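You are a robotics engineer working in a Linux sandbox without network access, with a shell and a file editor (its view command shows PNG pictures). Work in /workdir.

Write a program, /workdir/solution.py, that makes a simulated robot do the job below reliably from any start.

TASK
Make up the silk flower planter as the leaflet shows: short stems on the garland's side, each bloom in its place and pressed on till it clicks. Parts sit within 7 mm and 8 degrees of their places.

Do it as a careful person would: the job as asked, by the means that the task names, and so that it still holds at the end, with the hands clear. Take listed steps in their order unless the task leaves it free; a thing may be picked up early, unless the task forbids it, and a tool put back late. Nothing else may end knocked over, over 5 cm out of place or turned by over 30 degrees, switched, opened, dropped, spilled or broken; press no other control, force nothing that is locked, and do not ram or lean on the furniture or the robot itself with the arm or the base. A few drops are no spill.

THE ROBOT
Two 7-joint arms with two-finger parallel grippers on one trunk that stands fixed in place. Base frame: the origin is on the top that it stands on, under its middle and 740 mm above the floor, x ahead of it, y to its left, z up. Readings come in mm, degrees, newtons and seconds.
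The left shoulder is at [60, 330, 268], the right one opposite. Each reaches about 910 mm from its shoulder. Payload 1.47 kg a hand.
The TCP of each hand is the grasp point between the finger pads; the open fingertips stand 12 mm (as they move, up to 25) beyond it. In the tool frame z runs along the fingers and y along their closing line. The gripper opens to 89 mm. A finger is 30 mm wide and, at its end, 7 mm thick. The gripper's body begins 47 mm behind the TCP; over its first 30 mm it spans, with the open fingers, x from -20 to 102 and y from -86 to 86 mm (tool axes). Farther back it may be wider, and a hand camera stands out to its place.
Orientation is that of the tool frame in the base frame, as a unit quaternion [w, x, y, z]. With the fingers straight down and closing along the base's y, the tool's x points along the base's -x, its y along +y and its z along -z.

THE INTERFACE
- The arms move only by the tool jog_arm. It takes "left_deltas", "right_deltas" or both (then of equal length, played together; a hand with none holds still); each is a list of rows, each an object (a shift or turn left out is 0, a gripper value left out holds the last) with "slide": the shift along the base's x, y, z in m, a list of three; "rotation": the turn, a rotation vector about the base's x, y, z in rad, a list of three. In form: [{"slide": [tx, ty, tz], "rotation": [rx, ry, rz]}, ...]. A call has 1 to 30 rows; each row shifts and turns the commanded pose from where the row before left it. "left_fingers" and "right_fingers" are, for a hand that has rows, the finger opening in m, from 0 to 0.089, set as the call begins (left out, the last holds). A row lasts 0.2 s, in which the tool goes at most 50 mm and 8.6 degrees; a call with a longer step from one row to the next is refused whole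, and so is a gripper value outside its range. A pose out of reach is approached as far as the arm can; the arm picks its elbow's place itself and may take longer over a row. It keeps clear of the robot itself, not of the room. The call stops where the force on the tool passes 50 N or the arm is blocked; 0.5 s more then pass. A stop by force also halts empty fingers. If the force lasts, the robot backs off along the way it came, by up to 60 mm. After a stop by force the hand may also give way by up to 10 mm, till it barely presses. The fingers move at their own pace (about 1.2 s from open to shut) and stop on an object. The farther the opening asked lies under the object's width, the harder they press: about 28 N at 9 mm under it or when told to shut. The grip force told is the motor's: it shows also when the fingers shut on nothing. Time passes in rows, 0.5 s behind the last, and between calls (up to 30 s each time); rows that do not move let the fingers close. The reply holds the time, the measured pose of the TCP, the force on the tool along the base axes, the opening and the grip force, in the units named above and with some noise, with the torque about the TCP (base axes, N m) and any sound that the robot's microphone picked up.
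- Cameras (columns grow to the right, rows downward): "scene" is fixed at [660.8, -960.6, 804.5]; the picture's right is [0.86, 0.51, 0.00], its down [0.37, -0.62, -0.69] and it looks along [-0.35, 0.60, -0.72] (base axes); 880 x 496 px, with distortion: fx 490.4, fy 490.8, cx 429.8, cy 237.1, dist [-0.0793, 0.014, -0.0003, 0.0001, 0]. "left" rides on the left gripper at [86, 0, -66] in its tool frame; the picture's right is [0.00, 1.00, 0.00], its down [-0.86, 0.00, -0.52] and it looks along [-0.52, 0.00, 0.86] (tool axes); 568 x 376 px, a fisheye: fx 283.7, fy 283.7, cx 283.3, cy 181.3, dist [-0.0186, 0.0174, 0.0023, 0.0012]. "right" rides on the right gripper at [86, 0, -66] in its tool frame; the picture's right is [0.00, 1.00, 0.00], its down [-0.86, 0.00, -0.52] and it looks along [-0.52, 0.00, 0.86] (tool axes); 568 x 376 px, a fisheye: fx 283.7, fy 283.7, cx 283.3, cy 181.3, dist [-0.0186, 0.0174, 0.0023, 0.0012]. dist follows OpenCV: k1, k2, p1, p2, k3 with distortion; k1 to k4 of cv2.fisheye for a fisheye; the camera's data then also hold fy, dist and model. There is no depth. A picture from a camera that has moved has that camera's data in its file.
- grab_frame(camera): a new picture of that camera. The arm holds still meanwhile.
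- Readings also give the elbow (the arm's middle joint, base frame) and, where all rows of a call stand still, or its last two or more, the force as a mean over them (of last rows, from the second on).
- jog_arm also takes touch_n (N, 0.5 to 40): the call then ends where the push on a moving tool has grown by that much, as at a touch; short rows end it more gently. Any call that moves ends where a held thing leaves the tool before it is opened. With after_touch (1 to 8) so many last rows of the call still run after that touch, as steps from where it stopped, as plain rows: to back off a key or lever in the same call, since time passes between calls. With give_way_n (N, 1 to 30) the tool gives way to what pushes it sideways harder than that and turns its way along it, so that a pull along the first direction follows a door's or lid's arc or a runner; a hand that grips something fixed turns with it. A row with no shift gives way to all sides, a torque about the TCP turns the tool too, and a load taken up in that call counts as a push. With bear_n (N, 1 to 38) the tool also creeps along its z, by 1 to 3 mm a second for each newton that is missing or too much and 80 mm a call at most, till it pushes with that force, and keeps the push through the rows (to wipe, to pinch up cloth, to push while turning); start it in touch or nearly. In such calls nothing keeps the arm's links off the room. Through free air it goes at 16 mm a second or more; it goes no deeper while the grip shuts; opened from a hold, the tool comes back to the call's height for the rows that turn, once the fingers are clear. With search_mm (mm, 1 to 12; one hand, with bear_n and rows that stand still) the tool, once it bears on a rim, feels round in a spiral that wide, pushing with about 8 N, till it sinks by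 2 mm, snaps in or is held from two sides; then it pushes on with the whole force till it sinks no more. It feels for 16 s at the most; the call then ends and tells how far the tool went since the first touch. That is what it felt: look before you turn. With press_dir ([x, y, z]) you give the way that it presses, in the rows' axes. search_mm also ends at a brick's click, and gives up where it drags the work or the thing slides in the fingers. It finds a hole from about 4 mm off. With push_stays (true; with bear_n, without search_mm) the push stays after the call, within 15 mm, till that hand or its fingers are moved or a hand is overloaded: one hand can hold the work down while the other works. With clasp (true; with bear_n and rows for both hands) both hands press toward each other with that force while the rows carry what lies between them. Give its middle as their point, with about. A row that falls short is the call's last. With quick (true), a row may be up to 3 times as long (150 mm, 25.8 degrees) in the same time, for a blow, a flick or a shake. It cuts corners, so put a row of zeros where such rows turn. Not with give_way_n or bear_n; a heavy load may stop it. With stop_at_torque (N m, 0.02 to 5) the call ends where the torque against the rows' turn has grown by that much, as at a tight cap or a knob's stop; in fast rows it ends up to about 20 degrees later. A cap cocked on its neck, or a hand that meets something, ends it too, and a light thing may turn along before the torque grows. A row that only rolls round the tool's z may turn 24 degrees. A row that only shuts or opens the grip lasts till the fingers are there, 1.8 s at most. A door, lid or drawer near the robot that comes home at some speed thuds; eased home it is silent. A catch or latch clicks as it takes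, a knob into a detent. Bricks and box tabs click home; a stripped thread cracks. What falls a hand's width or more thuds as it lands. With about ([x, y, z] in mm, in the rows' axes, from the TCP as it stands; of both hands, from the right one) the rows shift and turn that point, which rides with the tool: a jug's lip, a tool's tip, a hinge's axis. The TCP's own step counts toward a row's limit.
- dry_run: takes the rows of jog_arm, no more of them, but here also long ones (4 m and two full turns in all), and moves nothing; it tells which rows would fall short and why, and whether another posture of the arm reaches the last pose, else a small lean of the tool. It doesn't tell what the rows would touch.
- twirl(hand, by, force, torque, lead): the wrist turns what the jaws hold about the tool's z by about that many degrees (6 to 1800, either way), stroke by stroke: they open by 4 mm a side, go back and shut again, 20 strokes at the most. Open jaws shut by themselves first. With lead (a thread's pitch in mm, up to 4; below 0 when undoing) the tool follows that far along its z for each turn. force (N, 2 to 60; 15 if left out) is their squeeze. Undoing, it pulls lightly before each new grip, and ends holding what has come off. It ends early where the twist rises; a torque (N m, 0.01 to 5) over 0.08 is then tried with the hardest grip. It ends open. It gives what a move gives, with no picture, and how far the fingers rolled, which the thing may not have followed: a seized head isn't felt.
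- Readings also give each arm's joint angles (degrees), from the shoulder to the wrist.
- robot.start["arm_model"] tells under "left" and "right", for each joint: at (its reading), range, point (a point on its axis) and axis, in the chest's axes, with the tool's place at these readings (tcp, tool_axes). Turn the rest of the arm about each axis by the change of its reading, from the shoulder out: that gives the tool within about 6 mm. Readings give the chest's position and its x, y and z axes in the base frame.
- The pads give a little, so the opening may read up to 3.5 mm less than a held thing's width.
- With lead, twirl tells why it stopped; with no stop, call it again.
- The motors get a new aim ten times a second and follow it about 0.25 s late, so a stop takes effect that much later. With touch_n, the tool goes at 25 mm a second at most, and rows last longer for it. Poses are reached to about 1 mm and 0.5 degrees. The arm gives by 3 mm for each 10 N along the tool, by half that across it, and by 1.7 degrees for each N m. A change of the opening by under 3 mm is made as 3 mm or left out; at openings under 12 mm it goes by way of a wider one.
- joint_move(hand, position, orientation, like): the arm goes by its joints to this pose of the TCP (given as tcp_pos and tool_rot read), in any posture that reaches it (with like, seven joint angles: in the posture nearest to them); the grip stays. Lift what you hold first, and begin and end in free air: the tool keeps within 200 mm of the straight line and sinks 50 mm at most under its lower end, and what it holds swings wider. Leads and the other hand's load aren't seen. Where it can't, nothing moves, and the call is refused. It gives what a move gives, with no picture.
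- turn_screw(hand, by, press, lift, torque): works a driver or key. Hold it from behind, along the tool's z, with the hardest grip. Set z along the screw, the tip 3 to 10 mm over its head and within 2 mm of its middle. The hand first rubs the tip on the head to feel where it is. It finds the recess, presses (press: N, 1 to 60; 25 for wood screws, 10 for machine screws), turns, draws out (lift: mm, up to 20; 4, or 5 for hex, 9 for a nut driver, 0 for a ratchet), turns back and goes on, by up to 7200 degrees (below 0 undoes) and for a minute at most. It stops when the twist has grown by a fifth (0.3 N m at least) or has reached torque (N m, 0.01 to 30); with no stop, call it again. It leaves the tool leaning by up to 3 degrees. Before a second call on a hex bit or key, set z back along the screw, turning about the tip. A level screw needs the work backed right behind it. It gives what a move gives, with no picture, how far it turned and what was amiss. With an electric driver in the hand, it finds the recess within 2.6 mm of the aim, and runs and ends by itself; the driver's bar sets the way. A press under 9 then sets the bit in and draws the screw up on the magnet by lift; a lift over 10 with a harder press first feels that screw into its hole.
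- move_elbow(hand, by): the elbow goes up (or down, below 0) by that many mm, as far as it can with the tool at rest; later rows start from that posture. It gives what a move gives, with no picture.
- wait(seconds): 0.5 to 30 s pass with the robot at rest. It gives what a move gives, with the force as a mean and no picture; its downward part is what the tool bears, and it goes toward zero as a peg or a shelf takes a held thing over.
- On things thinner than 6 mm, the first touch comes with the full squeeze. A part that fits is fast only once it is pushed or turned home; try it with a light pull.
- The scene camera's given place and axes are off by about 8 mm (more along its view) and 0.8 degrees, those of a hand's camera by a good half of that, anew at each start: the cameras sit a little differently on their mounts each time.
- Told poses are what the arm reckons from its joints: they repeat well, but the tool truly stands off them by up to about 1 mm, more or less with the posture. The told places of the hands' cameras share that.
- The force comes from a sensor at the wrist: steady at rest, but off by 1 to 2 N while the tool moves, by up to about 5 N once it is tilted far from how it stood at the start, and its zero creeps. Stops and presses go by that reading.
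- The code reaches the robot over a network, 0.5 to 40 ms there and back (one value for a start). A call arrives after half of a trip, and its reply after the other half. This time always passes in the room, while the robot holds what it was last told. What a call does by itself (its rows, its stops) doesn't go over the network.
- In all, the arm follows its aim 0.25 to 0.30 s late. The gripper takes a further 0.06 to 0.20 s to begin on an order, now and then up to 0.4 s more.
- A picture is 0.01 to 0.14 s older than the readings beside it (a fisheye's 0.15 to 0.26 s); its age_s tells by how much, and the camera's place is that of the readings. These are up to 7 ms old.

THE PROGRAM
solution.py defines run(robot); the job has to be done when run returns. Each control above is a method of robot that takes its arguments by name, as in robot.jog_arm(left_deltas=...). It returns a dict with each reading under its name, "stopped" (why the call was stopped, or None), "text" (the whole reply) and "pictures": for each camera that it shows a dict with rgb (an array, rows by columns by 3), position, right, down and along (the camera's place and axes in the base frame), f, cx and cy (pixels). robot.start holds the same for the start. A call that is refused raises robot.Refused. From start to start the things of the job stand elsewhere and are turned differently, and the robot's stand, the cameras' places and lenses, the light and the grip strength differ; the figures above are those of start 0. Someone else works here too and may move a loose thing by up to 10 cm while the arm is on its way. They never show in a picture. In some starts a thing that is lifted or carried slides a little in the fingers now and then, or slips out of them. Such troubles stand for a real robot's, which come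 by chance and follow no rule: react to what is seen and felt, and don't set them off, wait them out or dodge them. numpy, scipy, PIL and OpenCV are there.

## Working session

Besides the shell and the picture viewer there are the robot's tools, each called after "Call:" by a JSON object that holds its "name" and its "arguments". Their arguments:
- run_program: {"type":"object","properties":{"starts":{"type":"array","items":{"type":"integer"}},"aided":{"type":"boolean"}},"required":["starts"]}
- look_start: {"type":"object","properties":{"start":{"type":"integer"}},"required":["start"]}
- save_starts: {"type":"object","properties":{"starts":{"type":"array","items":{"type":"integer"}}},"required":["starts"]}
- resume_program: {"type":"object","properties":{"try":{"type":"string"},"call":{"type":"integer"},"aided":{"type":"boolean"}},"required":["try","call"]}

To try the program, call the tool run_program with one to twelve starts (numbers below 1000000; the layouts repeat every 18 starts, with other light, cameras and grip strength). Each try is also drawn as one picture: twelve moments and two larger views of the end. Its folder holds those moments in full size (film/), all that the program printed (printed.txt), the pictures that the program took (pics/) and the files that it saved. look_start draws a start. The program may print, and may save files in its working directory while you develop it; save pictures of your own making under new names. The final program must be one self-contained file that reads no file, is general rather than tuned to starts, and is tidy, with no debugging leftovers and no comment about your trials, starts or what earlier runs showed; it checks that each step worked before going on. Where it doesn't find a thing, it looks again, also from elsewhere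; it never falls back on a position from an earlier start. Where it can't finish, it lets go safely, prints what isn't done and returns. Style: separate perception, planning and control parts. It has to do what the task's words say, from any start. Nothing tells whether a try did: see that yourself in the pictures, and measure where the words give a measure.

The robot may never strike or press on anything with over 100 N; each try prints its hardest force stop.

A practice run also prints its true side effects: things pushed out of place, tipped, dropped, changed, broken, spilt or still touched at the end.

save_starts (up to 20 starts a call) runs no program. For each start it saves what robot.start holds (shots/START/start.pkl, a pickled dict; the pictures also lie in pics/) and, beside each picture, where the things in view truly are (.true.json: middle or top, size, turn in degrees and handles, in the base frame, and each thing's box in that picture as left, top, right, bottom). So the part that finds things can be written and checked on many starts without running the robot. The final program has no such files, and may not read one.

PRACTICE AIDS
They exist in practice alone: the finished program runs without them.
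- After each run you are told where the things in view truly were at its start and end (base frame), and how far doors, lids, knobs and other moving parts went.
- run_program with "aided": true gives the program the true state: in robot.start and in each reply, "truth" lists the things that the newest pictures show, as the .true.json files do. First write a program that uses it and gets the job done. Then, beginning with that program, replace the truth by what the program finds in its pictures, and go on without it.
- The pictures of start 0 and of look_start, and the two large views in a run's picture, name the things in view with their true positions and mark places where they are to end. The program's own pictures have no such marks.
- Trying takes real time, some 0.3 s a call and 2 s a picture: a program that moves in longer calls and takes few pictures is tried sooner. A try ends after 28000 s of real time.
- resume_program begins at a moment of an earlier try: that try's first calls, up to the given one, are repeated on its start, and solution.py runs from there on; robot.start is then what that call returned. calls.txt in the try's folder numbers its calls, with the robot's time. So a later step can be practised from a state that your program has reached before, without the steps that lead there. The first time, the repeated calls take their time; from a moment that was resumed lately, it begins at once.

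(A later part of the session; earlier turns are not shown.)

View /workdir/tmp/m0.png

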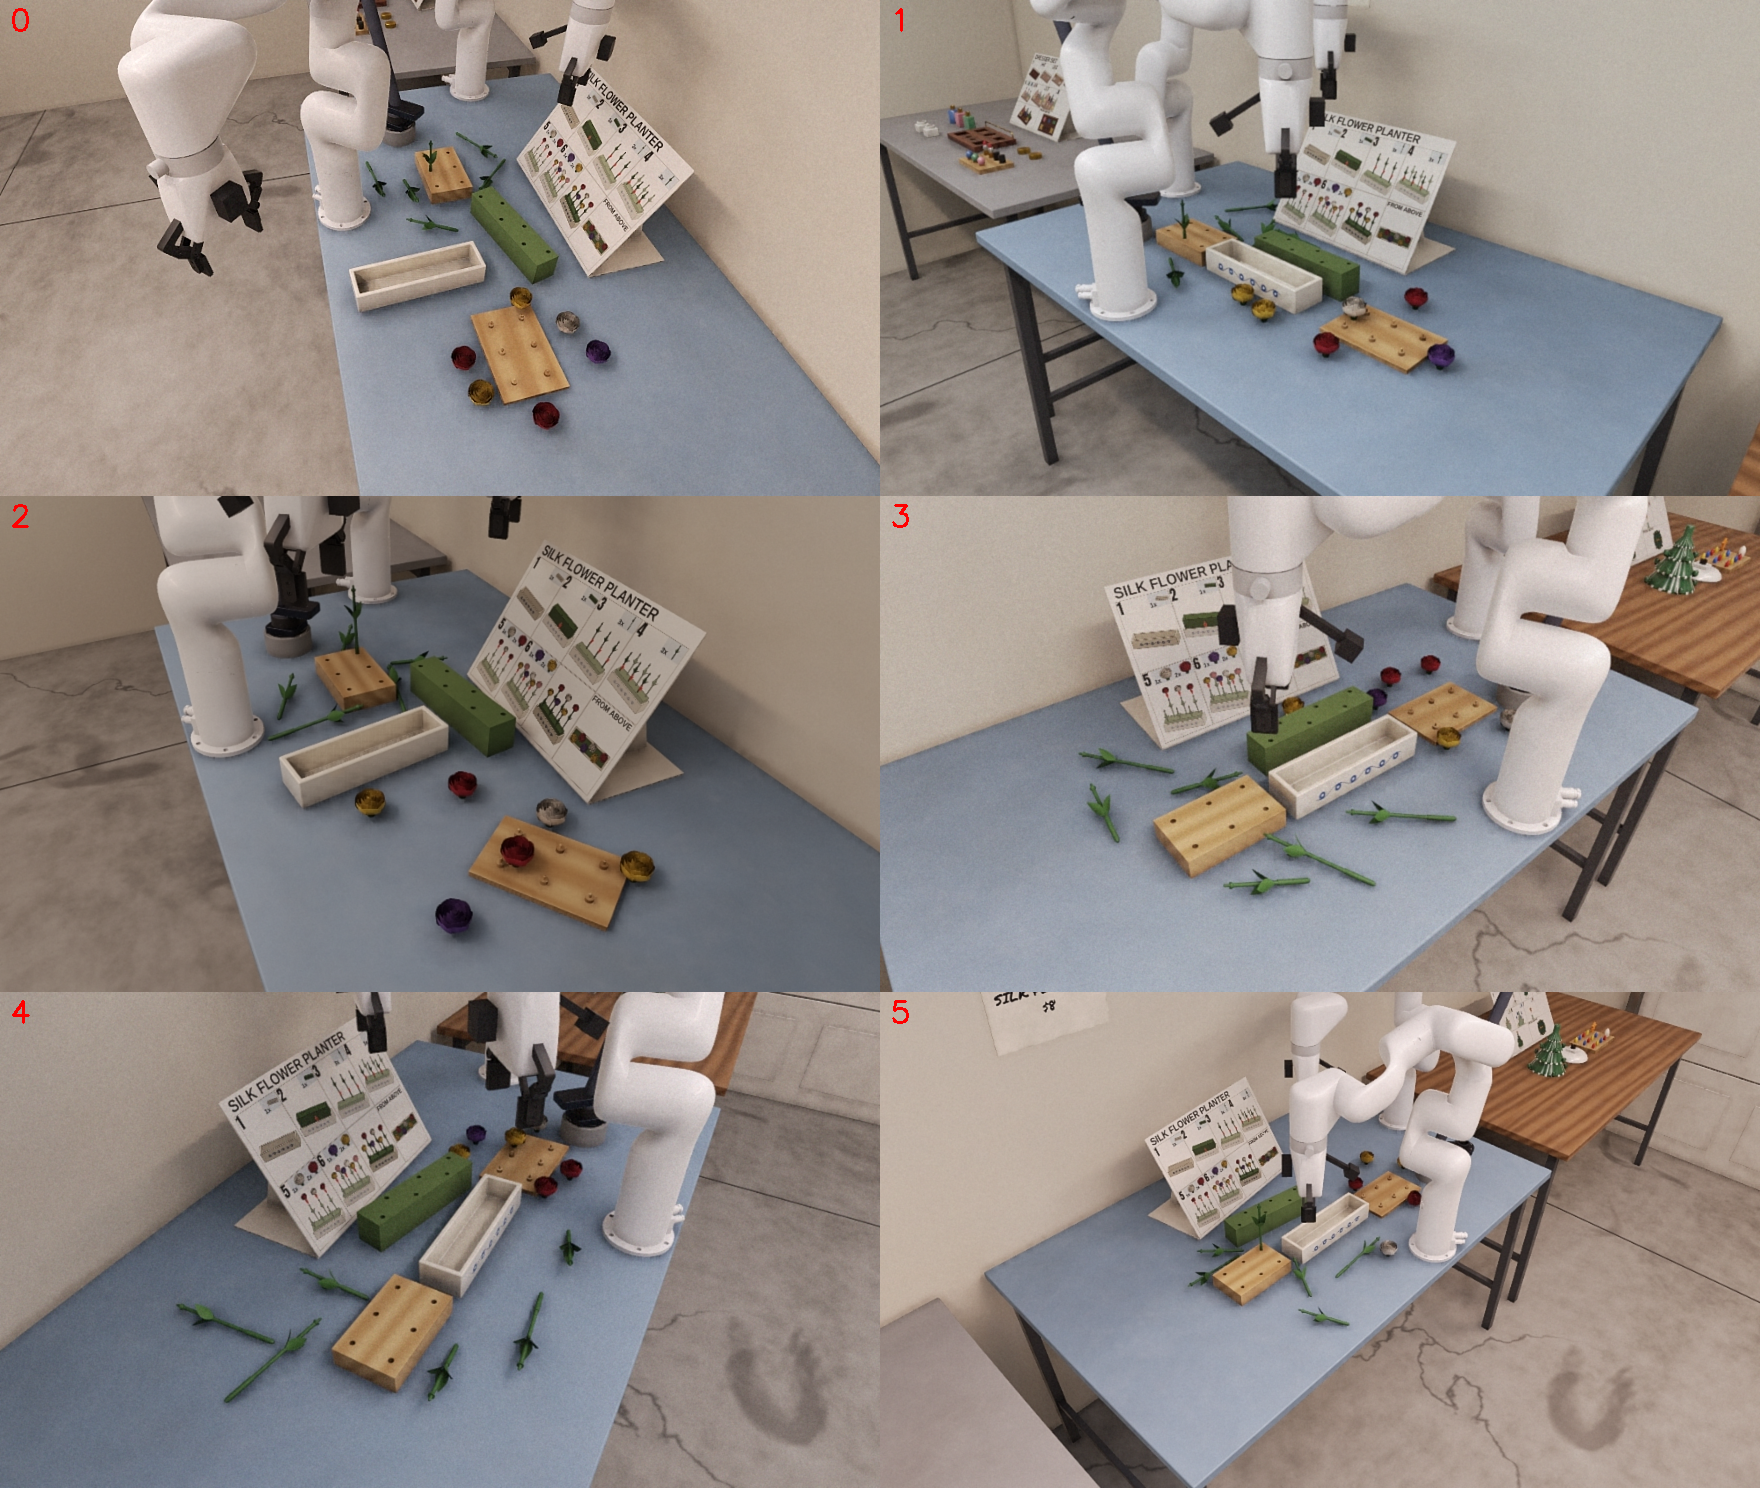

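View /workdir/tmp/m1.png

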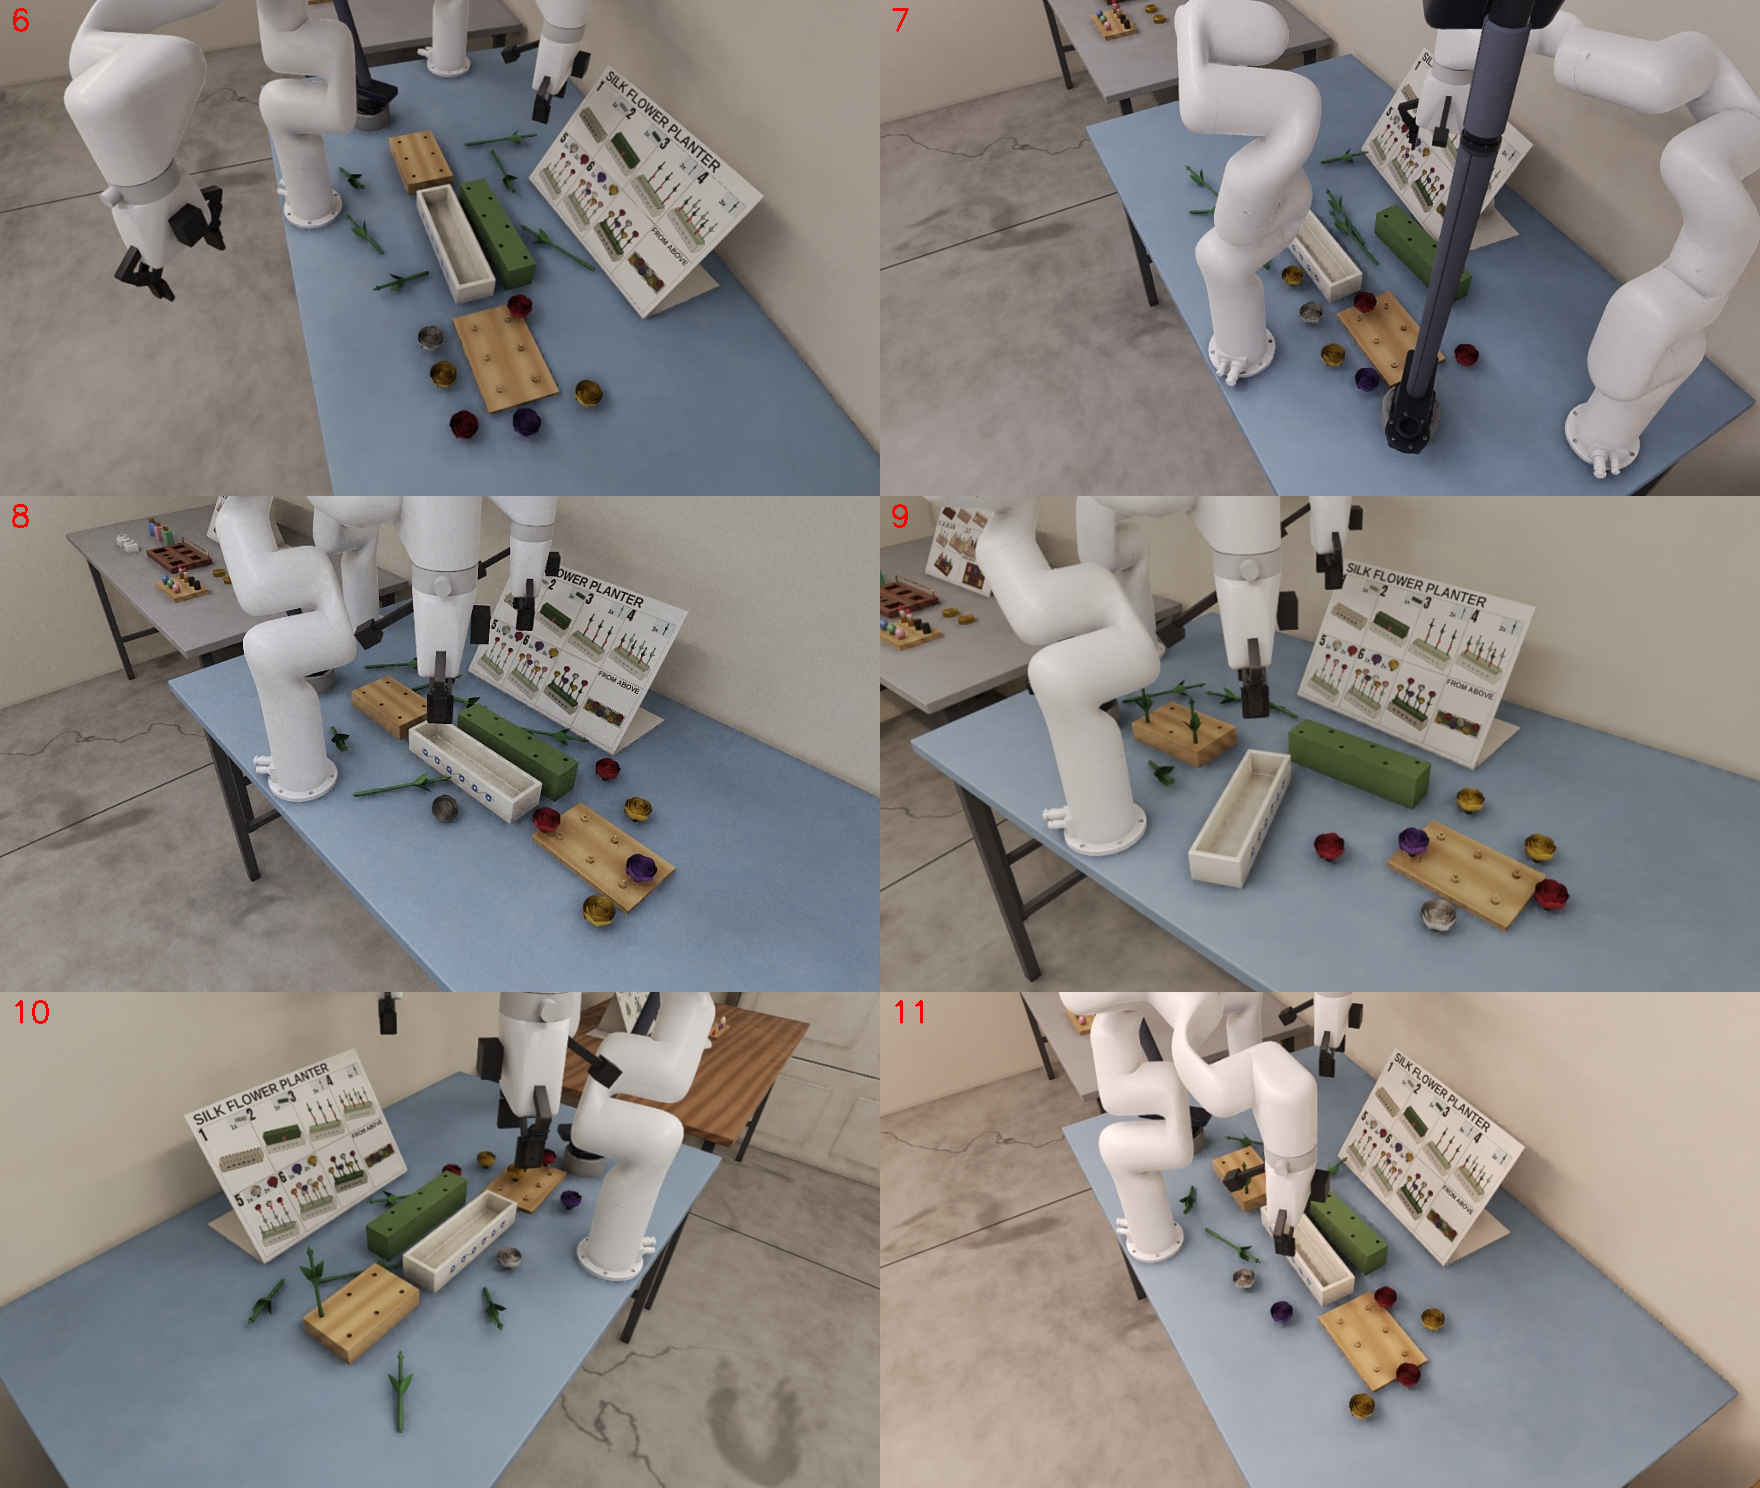

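View /workdir/tmp/m2.png

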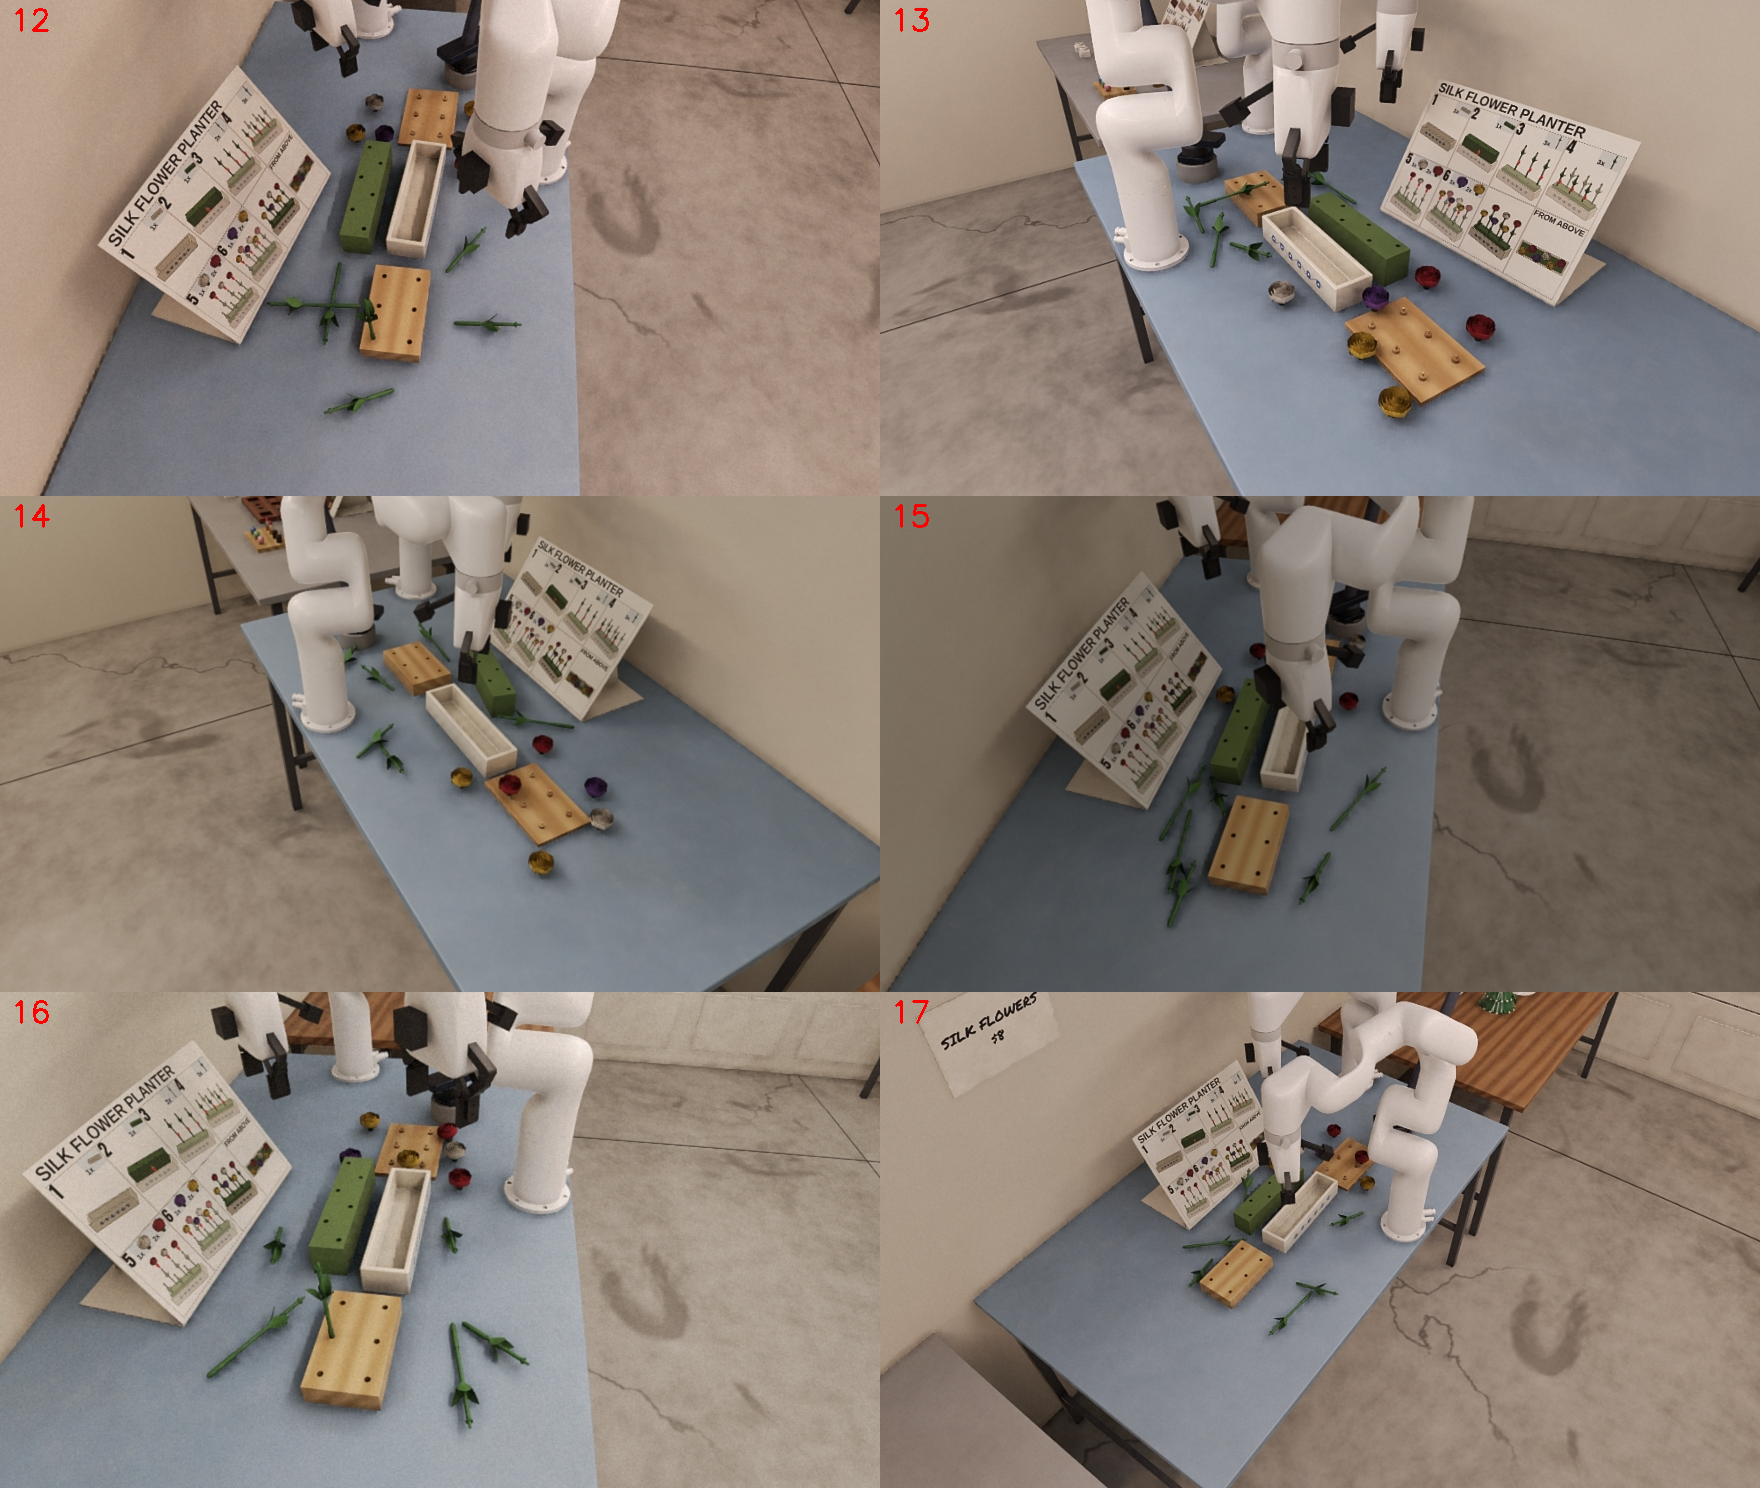

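```bash
cd /workdir && cat > tmp/tr.py <<'E'
import json,sys
for i in map(int,sys.argv[1:]):
    T={}
    for c in ('scene','left','right'):
        for t in json.load(open(f'shots/{i}/pics/000_{c}.true.json'))['things']:
            T[(t['name'],tuple(t['centre']))]=t
    print('---',i)
    line={}
    for k,t in sorted(T.items()):
        ex={a:b for a,b in t.items() if a not in('name','centre','size','yaw','tilt','foot_top_z','box')}
        line.setdefault(t['name'],[]).append('(%d,%d,%d y%d t%d)'%(*t['centre'],t['yaw'],t['tilt'])+(str(ex) if ex else ''))
    for k,v in line.items(): print(' ',k,' '.join(v))
E
python3 tmp/tr.py $(seq 0 17); grep -o '"name": "bloom board"[^}]*' shots/1/pics/000_scene.true.json
```

```text
--- 0
  garland planter (323,-425,26 y-132 t0)
  long stem (61,-202,11 y-40 t83) (217,60,11 y-24 t83) (311,-34,11 y-87 t83)
  planter leaflet (550,-11,133 y-45 t0)
  short stem (164,-197,12 y-41 t78) (182,-128,66 y-45 t0) (269,-274,12 y-155 t78)
  silk bloom (494,-547,20 y102 t0) (531,-377,30 y-38 t0) (551,-592,20 y-121 t0) (631,-378,20 y-142 t0) (663,-575,20 y-35 t0) (702,-412,20 y-176 t0)
  stem block (202,-103,18 y-45 t0)
  stem holder (441,-217,31 y149 t0)
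--- 1
  bloom board (545,-449,12 y-44 t0)
  garland planter (322,-246,26 y-46 t0)
  long stem (138,-214,11 y-75 t83) (296,173,14 y-173 t86) (311,-36,11 y70 t83)
  planter leaflet (549,12,133 y-47 t0)
  short stem (147,-93,66 y-45 t0) (231,16,12 y129 t78) (396,-51,12 y151 t78)
  silk bloom (290,-327,20 y-129 t0) (332,-389,20 y-20 t0) (441,-503,20 y-175 t0) (497,-399,30 y-70 t0) (621,-345,20 y-51 t0) (627,-542,20 y14 t0)
  stem holder (411,-211,31 y-45 t0)
--- 2
  garland planter (325,-326,26 y-128 t0)
  long stem (183,-39,94 y-45 t0) (199,-258,11 y44 t83) (287,-103,8 y-150 t86)
  planter leaflet (612,-86,133 y-48 t0)
  short stem (105,-199,12 y105 t78) (119,38,12 y101 t78) (297,9,12 y7 t78)
  silk bloom (375,-433,20 y174 t0) (492,-349,20 y169 t0) (549,-590,20 y58 t0) (601,-470,30 y-27 t0) (631,-369,20 y58 t0) (757,-438,20 y102 t0)
  stem block (202,-103,18 y-45 t0)
  stem holder (426,-141,31 y141 t0)
--- 3
  garland planter (352,277,26 y-136 t0)
  long stem (259,384,11 y8 t83) (381,486,11 y-19 t83) (734,297,8 y-93 t86)
  planter leaflet (598,35,133 y-137 t0)
  short stem (447,540,12 y22 t78) (577,343,12 y-163 t78) (723,430,12 y-51 t78)
  silk bloom (42,109,20 y-81 t0) (169,182,20 y-69 t0) (183,-90,20 y159 t0) (272,-26,20 y175 t0) (301,65,20 y-59 t0) (462,115,20 y135 t0)
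  stem block (534,435,18 y-135 t0)
  stem holder (417,191,31 y-135 t0)
--- 4
  garland planter (351,265,26 y-133 t0)
  long stem (339,489,11 y54 t83) (711,435,11 y-148 t83) (784,345,8 y50 t86)
  planter leaflet (543,13,133 y-134 t0)
  short stem (205,343,12 y63 t78) (487,526,12 y54 t78) (606,312,12 y-37 t78)
  silk bloom (90,-46,20 y-105 t0) (102,141,20 y69 t0) (169,12,30 y16 t0) (175,181,20 y167 t0) (238,-38,20 y-88 t0) (297,24,20 y6 t0)
  stem block (534,435,18 y-135 t0)
  stem holder (422,156,31 y32 t0)
--- 5
  garland planter (339,269,26 y-135 t0)
  long stem (262,378,11 y-135 t83) (510,365,94 y-135 t0) (630,420,11 y49 t83)
  planter leaflet (638,58,133 y-125 t0)
  short stem (365,587,12 y-12 t78) (411,448,12 y-71 t78) (620,348,12 y14 t78)
  silk bloom (81,-43,20 y-62 t0) (82,137,17 y-149 t51) (183,359,20 y-97 t0) (194,-70,20 y178 t0) (242,68,20 y-71 t0) (378,104,20 y-48 t0)
  stem block (534,435,18 y-135 t0)
  stem holder (496,221,31 y-142 t0)
--- 6
  garland planter (380,-290,26 y-45 t0)
  long stem (334,68,11 y32 t83) (384,-37,11 y-50 t83) (570,-189,8 y82 t86)
  planter leaflet (666,-73,133 y-38 t0)
  short stem (92,-223,12 y-27 t78) (206,-352,12 y162 t78) (335,-422,12 y-121 t78)
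  silk bloom (447,-512,20 y-30 t0) (499,-564,20 y171 t0) (561,-383,30 y163 t0) (567,-627,20 y-72 t0) (652,-577,20 y-100 t0) (724,-484,20 y125 t0)
  stem block (202,-103,18 y-45 t0)
  stem holder (445,-233,31 y-43 t0)
--- 7
  garland planter (339,269,26 y-135 t0)
  long stem (404,197,11 y51 t83) (466,232,11 y43 t83) (472,569,11 y59 t83)
  planter leaflet (634,45,133 y-141 t0)
  short stem (293,370,12 y-146 t78) (393,519,12 y-85 t78) (676,281,12 y-69 t78)
  silk bloom (45,86,20 y-74 t0) (80,158,20 y125 t0) (148,-79,20 y-141 t0) (164,223,20 y-49 t0) (211,128,30 y-156 t0) (247,287,20 y76 t0)
  stem block (534,435,18 y-135 t0)
  stem holder (381,45,31 y-132 t0)
--- 8
  garland planter (368,-297,26 y-45 t0)
  long stem (195,83,11 y-1 t83) (248,-349,8 y-72 t86) (518,-173,11 y-23 t83)
  planter leaflet (573,0,133 y-46 t0)
  short stem (106,-223,12 y-63 t78) (289,4,12 y16 t78) (360,-75,12 y-45 t78)
  silk bloom (327,-402,17 y56 t51) (491,-437,30 y139 t0) (549,-602,20 y162 t0) (619,-288,20 y-30 t0) (623,-530,30 y-148 t0) (652,-392,20 y142 t0)
  stem block (202,-103,18 y-45 t0)
  stem holder (448,-250,31 y135 t0)
--- 9
  garland planter (278,-348,26 y68 t0)
  long stem (133,89,11 y4 t83) (298,39,8 y-117 t86) (342,20,11 y-144 t91)
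  planter leaflet (622,-35,133 y-49 t0)
  short stem (115,-69,66 y-43 t0) (141,-208,12 y-65 t78) (205,-154,66 y-43 t0)
  silk bloom (393,-444,20 y-118 t0) (509,-594,20 y7 t0) (513,-463,30 y-88 t0) (636,-368,20 y147 t0) (670,-584,20 y-106 t0) (697,-493,20 y-160 t0)
  stem block (179,-86,18 y-43 t0)
  stem holder (475,-244,31 y-43 t0)
--- 10
  garland planter (339,269,26 y-135 t0)
  long stem (441,108,11 y19 t83) (539,329,8 y-84 t86) (597,453,94 y-135 t0)
  planter leaflet (643,68,133 y-134 t0)
  short stem (316,448,12 y91 t78) (481,593,12 y-94 t78) (705,389,9 y-16 t83)
  silk bloom (88,163,20 y173 t0) (97,1,30 y150 t0) (184,59,30 y-7 t0) (239,-16,20 y128 t0) (262,334,20 y-32 t0) (330,35,20 y-175 t0)
  stem block (534,435,18 y-135 t0)
  stem holder (417,191,31 y-135 t0)
--- 11
  bloom board (569,-470,12 y-45 t0)
  garland planter (393,-293,26 y-46 t0)
  long stem (187,34,11 y-173 t83) (234,-313,11 y-28 t83) (253,-43,11 y126 t83)
  planter leaflet (605,-36,133 y-45 t0)
  short stem (91,-205,12 y-75 t78) (226,-172,66 y-45 t0) (384,-32,12 y54 t78)
  silk bloom (292,-403,20 y168 t0) (390,-465,20 y87 t0) (579,-624,20 y15 t0) (580,-380,20 y95 t0) (648,-544,20 y-123 t0) (677,-412,20 y81 t0)
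  stem holder (451,-214,31 y-41 t0)
--- 12
  garland planter (343,252,26 y-138 t0)
  long stem (597,453,94 y-135 t0) (617,337,8 y-40 t86) (649,329,13 y50 t93)
  planter leaflet (673,108,133 y-146 t0)
  short stem (344,410,12 y-171 t78) (419,555,12 y134 t78) (681,527,12 y-15 t78)
  silk bloom (78,124,20 y-2 t0) (121,201,20 y90 t0) (209,245,20 y-130 t0) (249,-40,20 y56 t0) (292,61,20 y131 t0) (342,18,20 y142 t0)
  stem block (534,435,18 y-135 t0)
  stem holder (425,188,31 y-136 t0)
--- 13
  bloom board (569,-470,12 y-45 t0)
  garland planter (368,-297,26 y-45 t0)
  long stem (144,-135,39 y-135 t69) (159,-268,8 y-167 t86) (336,0,8 y56 t86)
  planter leaflet (688,-118,133 y-37 t0)
  short stem (84,-201,12 y130 t78) (245,-299,12 y-28 t78) (255,36,9 y-36 t83)
  silk bloom (343,-416,20 y-40 t0) (496,-508,20 y4 t0) (501,-406,30 y135 t0) (558,-602,20 y152 t0) (581,-315,20 y36 t0) (670,-426,20 y147 t0)
  stem holder (434,-226,31 y-43 t0)
--- 14
  bloom board (569,-470,12 y-45 t0)
  garland planter (389,-307,26 y134 t0)
  long stem (18,-135,8 y1 t86) (204,36,11 y134 t83) (525,-227,11 y-167 t83)
  planter leaflet (544,36,133 y-45 t0)
  short stem (119,-159,9 y66 t83) (197,-390,9 y155 t83) (250,-441,9 y-131 t83)
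  silk bloom (414,-465,20 y61 t0) (513,-468,30 y105 t0) (554,-313,20 y154 t0) (605,-636,20 y-89 t0) (677,-414,20 y78 t0) (696,-499,20 y-46 t0)
  stem holder (384,-104,31 y-60 t0)
--- 15
  garland planter (331,255,26 y-133 t0)
  long stem (305,464,11 y-165 t83) (601,279,11 y-147 t83) (646,372,8 y142 t86)
  planter leaflet (580,36,133 y-137 t0)
  short stem (472,556,12 y31 t78) (539,306,12 y80 t78) (678,452,9 y135 t83)
  silk bloom (33,88,20 y-61 t0) (100,-70,20 y-70 t0) (174,246,20 y-120 t0) (260,-24,20 y177 t0) (273,69,20 y-15 t0) (400,69,20 y68 t0)
  stem block (534,435,18 y-135 t0)
  stem holder (417,191,31 y-135 t0)
--- 16
  garland planter (339,269,26 y-135 t0)
  long stem (438,553,14 y-122 t86) (553,409,94 y-135 t0) (635,329,11 y-170 t83)
  planter leaflet (618,27,133 y-140 t0)
  short stem (278,334,12 y59 t78) (373,547,9 y12 t83) (529,172,12 y60 t78)
  silk bloom (79,81,20 y-78 t15) (114,148,20 y129 t0) (167,226,20 y-55 t0) (187,-61,20 y58 t0) (216,126,30 y-132 t0) (297,38,20 y66 t0)
  stem block (534,435,18 y-135 t0)
  stem holder (397,185,31 y-134 t0)
--- 17
  garland planter (336,252,26 y-132 t0)
  long stem (411,575,11 y44 t83) (483,147,11 y-103 t83) (585,322,11 y174 t83)
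  planter leaflet (572,36,133 y-135 t0)
  short stem (215,295,12 y27 t78) (335,515,12 y144 t78) (628,417,12 y58 t78)
  silk bloom (125,77,30 y-132 t0) (129,176,20 y-34 t0) (184,-65,20 y123 t0) (235,20,17 y10 t55) (311,1,20 y-72 t0) (385,52,20 y116 t0)
  stem block (534,435,18 y-135 t0)
  stem holder (417,191,31 y-135 t0)
"name": "bloom board", "centre": [545.0, -449.0, 12.0], "size": [190.0, 125.0, 23.0], "yaw": -44.0, "tilt": 0, "foot_top_z": [0.0, 23.0], "box": [439, 305, 568, 375]
```

```bash
cd /workdir && cat > tmp/lib0.py <<'E'
import numpy as np, cv2, pickle, json
from scipy.spatial.transform import Rotation as Rot
def unit(v):
    v=np.asarray(v,float); return v/np.linalg.norm(v)
def q2R(q): return Rot.from_quat([q[1],q[2],q[3],q[0]]).as_matrix()
def R2q(R):
    q=Rot.from_matrix(R).as_quat(); return [float(q[3]),float(q[0]),float(q[1]),float(q[2])]
def rot(ax,deg): return Rot.from_rotvec(unit(ax)*np.radians(deg)).as_matrix()
def frame(z,x):
    z=unit(z); x=unit(np.asarray(x,float)-z*np.dot(x,z)); return np.column_stack([x,np.cross(z,x),z])
CAM=np.array([86,0,-66.]); CAMR=np.column_stack([[0,1,0],[-0.856,0,-0.517],[-0.517,0,0.856]])
def hd(a): return np.array([np.cos(np.radians(a)),np.sin(np.radians(a)),0])
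UP=np.array([0,0,1.])
class Arm:
    def __init__(s,robot,hand):
        s.r=robot; s.h=hand; s.last=robot.start
    @property
    def p(s): return np.array(s.last[s.h+'_tcp_pos'])
    @property
    def R(s): return q2R(s.last[s.h+'_tool_rot'])
    def rows(s,p,R,step=45,ang=8):
        d=np.asarray(p)-s.p; rv=Rot.from_matrix(R@s.R.T).as_rotvec()
        n=int(max(1,np.ceil(np.linalg.norm(d)/step),np.ceil(np.degrees(np.linalg.norm(rv))/ang)))
        return [{'slide':list(d/n/1000),'rotation':list(rv/n)} for _ in range(n)]
    def jog(s,rows,fingers=None,**k):
        a={s.h+'_deltas':rows}
        if fingers is not None: a[s.h+'_fingers']=fingers/1000
        s.last=s.r.jog_arm(**a,**k); return s.last
    def go(s,p,R=None,fingers=None,step=45,ang=8,**k):
        R=s.R if R is None else R
        rows=s.rows(p,R,step,ang)
        while rows:
            s.jog(rows[:30],fingers,**k); rows=rows[30:]
            if s.last['stopped']: print('STOP',s.last['stopped']); break
        e=np.linalg.norm(s.p-p)
        if e>3: print('off by',e, s.last['text'][-300:])
        return s.last
    def look(s,target,along,dist,x):
        along=unit(along); x=unit(np.asarray(x,float)-along*np.dot(x,along))
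        C=np.column_stack([np.cross(-x,along),-x,along])
        R=C@CAMR.T
        R=Rot.from_matrix(R).as_matrix()
        p=np.asarray(target)-along*dist-R@CAM
        return p,R
    def pic(s):
        r=s.r.grab_frame(camera=s.h); return r
E
cat tmp/lib0.py > solution.py; cat >> solution.py <<'E'
def run(robot):
    T=robot.start['truth']
    print(type(T), str(T)[:600])
    if isinstance(T,dict): T=T.get('things',T)
    get=lambda n:[t for t in T if t['name']==n]
    pl=np.array(get('garland planter')[0]['centre'])
    hand='left' if pl[1]>0 else 'right'; other='right' if hand=='left' else 'left'
    a=Arm(robot,hand); b=Arm(robot,other)
    sg=1 if hand=='left' else -1
    r=b.go(np.array([300,-sg*450,400.]))
    print(r['text']); print(list(r.keys()), list(r.get('pictures',{}).keys()))
    L=get('planter leaflet')[0]; c=np.array(L['centre']); f=hd(L['yaw']+90); u=hd(L['yaw'])
    n=unit(f*0.89-UP*0.45)
    c=c-f*25
    v=np.cross(u,-n); v=v*np.sign(v[2])
    for du,dv,d in [(0,20,260),(110,-50,150),(-100,-50,160),(-100,60,160),(100,60,160)]:
        p,R=a.look(c+u*du+v*dv,unit(f*0.8-UP*0.6),d,-UP)
        print(p)
        a.go(p,R); r=a.pic()
    print(r['text']); print(list(r.keys()))
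E
```

```text
(no output)
```

Call:
{"name": "run_program", "arguments": {"starts": [6], "aided": true}}

```text
start 6: the program ran to its end; ended at 16 s after 11 calls; force stops 0; side effects: none; picture: runs/003_start6/film.png
truly, at the start (base frame, mm): garland planter middle [380.0, -290.0, 26.0], turned -45.0 degrees; stem holder middle [445.0, -233.0, 31.0], turned -43.0 degrees; short stem middle [92.0, -223.0, 12.0], turned -27.0 degrees; long stem middle [384.0, -37.0, 11.0], turned -50.0 degrees; short stem middle [206.0, -352.0, 12.0], turned 162.0 degrees; long stem middle [570.0, -189.0, 8.0], turned 82.0 degrees; short stem middle [335.0, -422.0, 12.0], turned -121.0 degrees; long stem middle [334.0, 68.0, 11.0], turned 32.0 degrees; silk bloom middle [724.0, -484.0, 20.0], turned 125.0 degrees; silk bloom middle [561.0, -383.0, 30.0], turned 163.0 degrees; silk bloom middle [652.0, -577.0, 20.0], turned -100.0 degrees; silk bloom middle [447.0, -512.0, 20.0], turned -30.0 degrees; silk bloom middle [499.0, -564.0, 20.0], turned 171.0 degrees; silk bloom middle [567.0, -627.0, 20.0], turned -72.0 degrees; planter leaflet middle [666.0, -73.0, 133.0], turned -38.0 degrees; stem block middle [202.0, -103.0, 18.0], turned -45.0 degrees
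truly, at the end (base frame, mm): garland planter middle [380.0, -290.0, 26.0], turned -45.0 degrees; stem holder middle [445.0, -233.0, 31.0], turned -43.0 degrees; short stem middle [92.0, -223.0, 12.0], turned -27.0 degrees; long stem middle [384.0, -37.0, 11.0], turned -50.0 degrees; short stem middle [206.0, -352.0, 12.0], turned 162.0 degrees; long stem middle [570.0, -189.0, 8.0], turned 82.0 degrees; short stem middle [335.0, -422.0, 12.0], turned -121.0 degrees; long stem middle [334.0, 68.0, 11.0], turned 32.0 degrees; silk bloom middle [724.0, -484.0, 20.0], turned 125.0 degrees; silk bloom middle [561.0, -383.0, 30.0], turned 163.0 degrees; silk bloom middle [652.0, -577.0, 20.0], turned -100.0 degrees; silk bloom middle [447.0, -512.0, 20.0], turned -30.0 degrees; silk bloom middle [499.0, -564.0, 20.0], turned 171.0 degrees; silk bloom middle [567.0, -627.0, 20.0], turned -72.0 degrees; planter leaflet middle [666.0, -73.0, 133.0], turned -38.0 degrees; bloom board middle [569.0, -470.0, 12.0], turned -45.0 degrees
<class 'list'> [{'name': 'garland planter', 'centre': [380.0, -290.0, 26.0], 'size': [270.0, 76.0, 52.0], 'yaw': -45.0, 'tilt': 0, 'foot_top_z': [0.0, 52.0]}, {'name': 'stem holder', 'centre': [445.0, -233.0, 31.0], 'size': [250.0, 56.0, 62.0], 'yaw': -43.0, 'tilt': 0, 'foot_top_z': [0.0, 62.0]}, {'name': 'short stem', 'centre': [92.0, -223.0, 12.0], 'size': [34.0, 38.0, 124.0], 'yaw': -27.0, 'tilt': 78, 'foot_top_z': [-18.0, 42.0]}, {'name': 'long stem', 'centre': [384.0, -37.0, 11.0], 'size': [34.0, 38.0, 179.0], 'yaw': -50.0, 'tilt': 83, 'foot_top_z': [-18.0, 39.0]}, {'name': 'short stem', 'centre': [206.
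time_s: 4.0
left_tcp_pos: [300.3, 449.4, 399.8]
left_tool_rot: [0.0, -0.001, 1.0, -0.001]
left_force: [-0.5, 0.3, 0.1]
left_torque: [-0.04, -0.08, 0.0]
left_grip_width: 88.7
left_grip_force: 0.0
left_joint angles: [45.3, -56.0, -33.6, 118.8, -29.1, 109.7, -165.6]
left_elbow: [-73.1, 505.9, 468.1]
right_tcp_pos: [185.5, -710.7, 293.7]
right_tool_rot: [0.0, 0.001, 1.0, -0.001]
right_force: [0.1, 0.1, -0.2]
right_torque: [-0.01, 0.01, 0.0]
right_grip_width: 88.7
right_grip_force: 0.0
right_joint angles: [-69.3, -15.2, -2.2, 121.9, -0.6, 73.2, 108.9]
right_elbow: [49.0, -306.0, 564.7]
left joints allow a turn about the tool's z of: [60.0, -360.0]
chest position: [-0.0, -0.0, 267.8]
chest axes: [[1.0, 0.0, 0.0], [0.0, 1.0, 0.0], [0.0, 0.0, 1.0]]
['stopped', 'text', 'time_s', 'left_tcp_pos', 'left_tool_rot', 'left_force', 'left_torque', 'left_grip_width', 'left_grip_force', 'left_joint angles', 'left_elbow', 'right_tcp_pos', 'right_tool_rot', 'right_force', 'right_torque', 'right_grip_width', 'right_grip_force', 'right_joint angles', 'right_elbow', "left joints allow a turn about the tool's z of", 'chest position', 'chest axes', 'truth', 'pictures'] []
[ 592.41976862 -167.17840145  277.86901776]
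[ 713.83324984 -190.44584913  149.40012343]
[543.42569978 -67.46102534 155.40012343]
[573.98356072 -28.34874693 253.56552881]
[ 731.58571144 -151.481042    253.56552881]
taken
['stopped', 'text', 'taken', 'truth', 'pictures']
```

```bash
cd /workdir && ls -R runs/003_start6 | head -60; cat runs/003_start6/calls.txt | cut -c1-200
```

```text
runs/003_start6:
calls.txt
film
film.png
pics
printed.txt
solution.py

runs/003_start6/film:
00_0s.png
01_0s.png
02_9s.png
03_9s.png
04_9s.png
05_9s.png
06_14s.png
07_14s.png
08_14s.png
09_14s.png
10_16s.png
11_16s.png

runs/003_start6/pics:
000_left.json
000_left.png
000_right.json
000_right.png
000_scene.json
000_scene.png
004_right.json
004_right.png
006_right.json
006_right.png
008_right.json
008_right.png
011_right.json
011_right.png
013_right.json
013_right.png
1 4.0 s jog_arm
2 8.5 s jog_arm
3 8.6 s grab_frame
4 9.9 s jog_arm
5 10.0 s grab_frame
6 12.3 s jog_arm
7 12.3 s grab_frame
8 14.3 s jog_arm
9 14.3 s grab_frame
10 15.9 s jog_arm
11 15.9 s grab_frame
```

View /workdir/runs/003_start6/film.png

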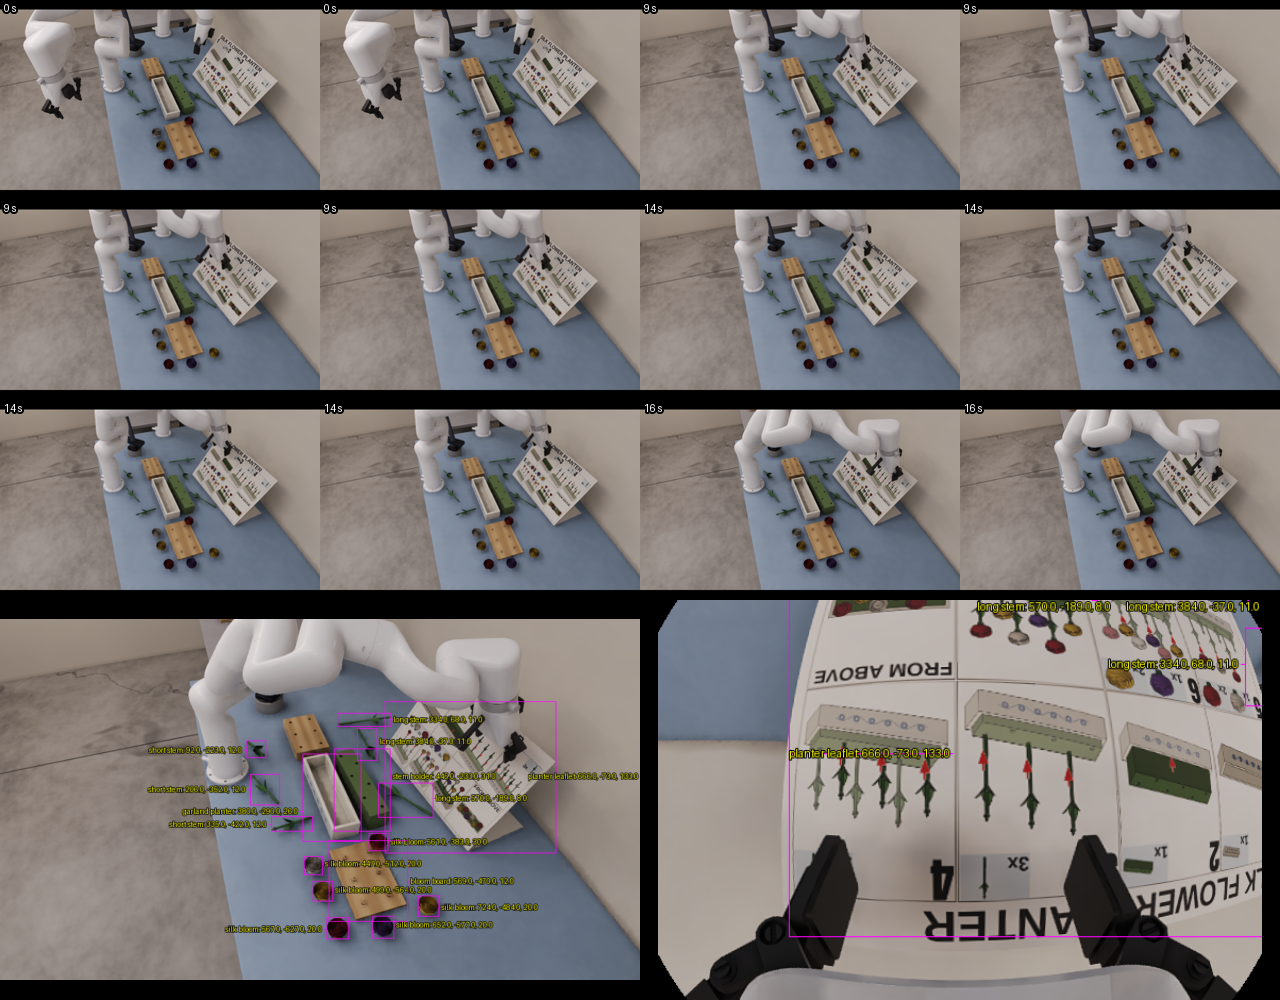

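```bash
cd /workdir && python3 -c "
import cv2,numpy as np
ims=[cv2.resize(cv2.imread(f'runs/003_start6/pics/{n}_right.png')[::-1,::-1],None,fx=1.6,fy=1.6,interpolation=cv2.INTER_CUBIC) for n in ('004','006','008','011')]
cv2.imwrite('tmp/a.png',np.vstack([np.hstack(ims[:2]),np.hstack(ims[2:])]))"
```

```text
(no output)
```

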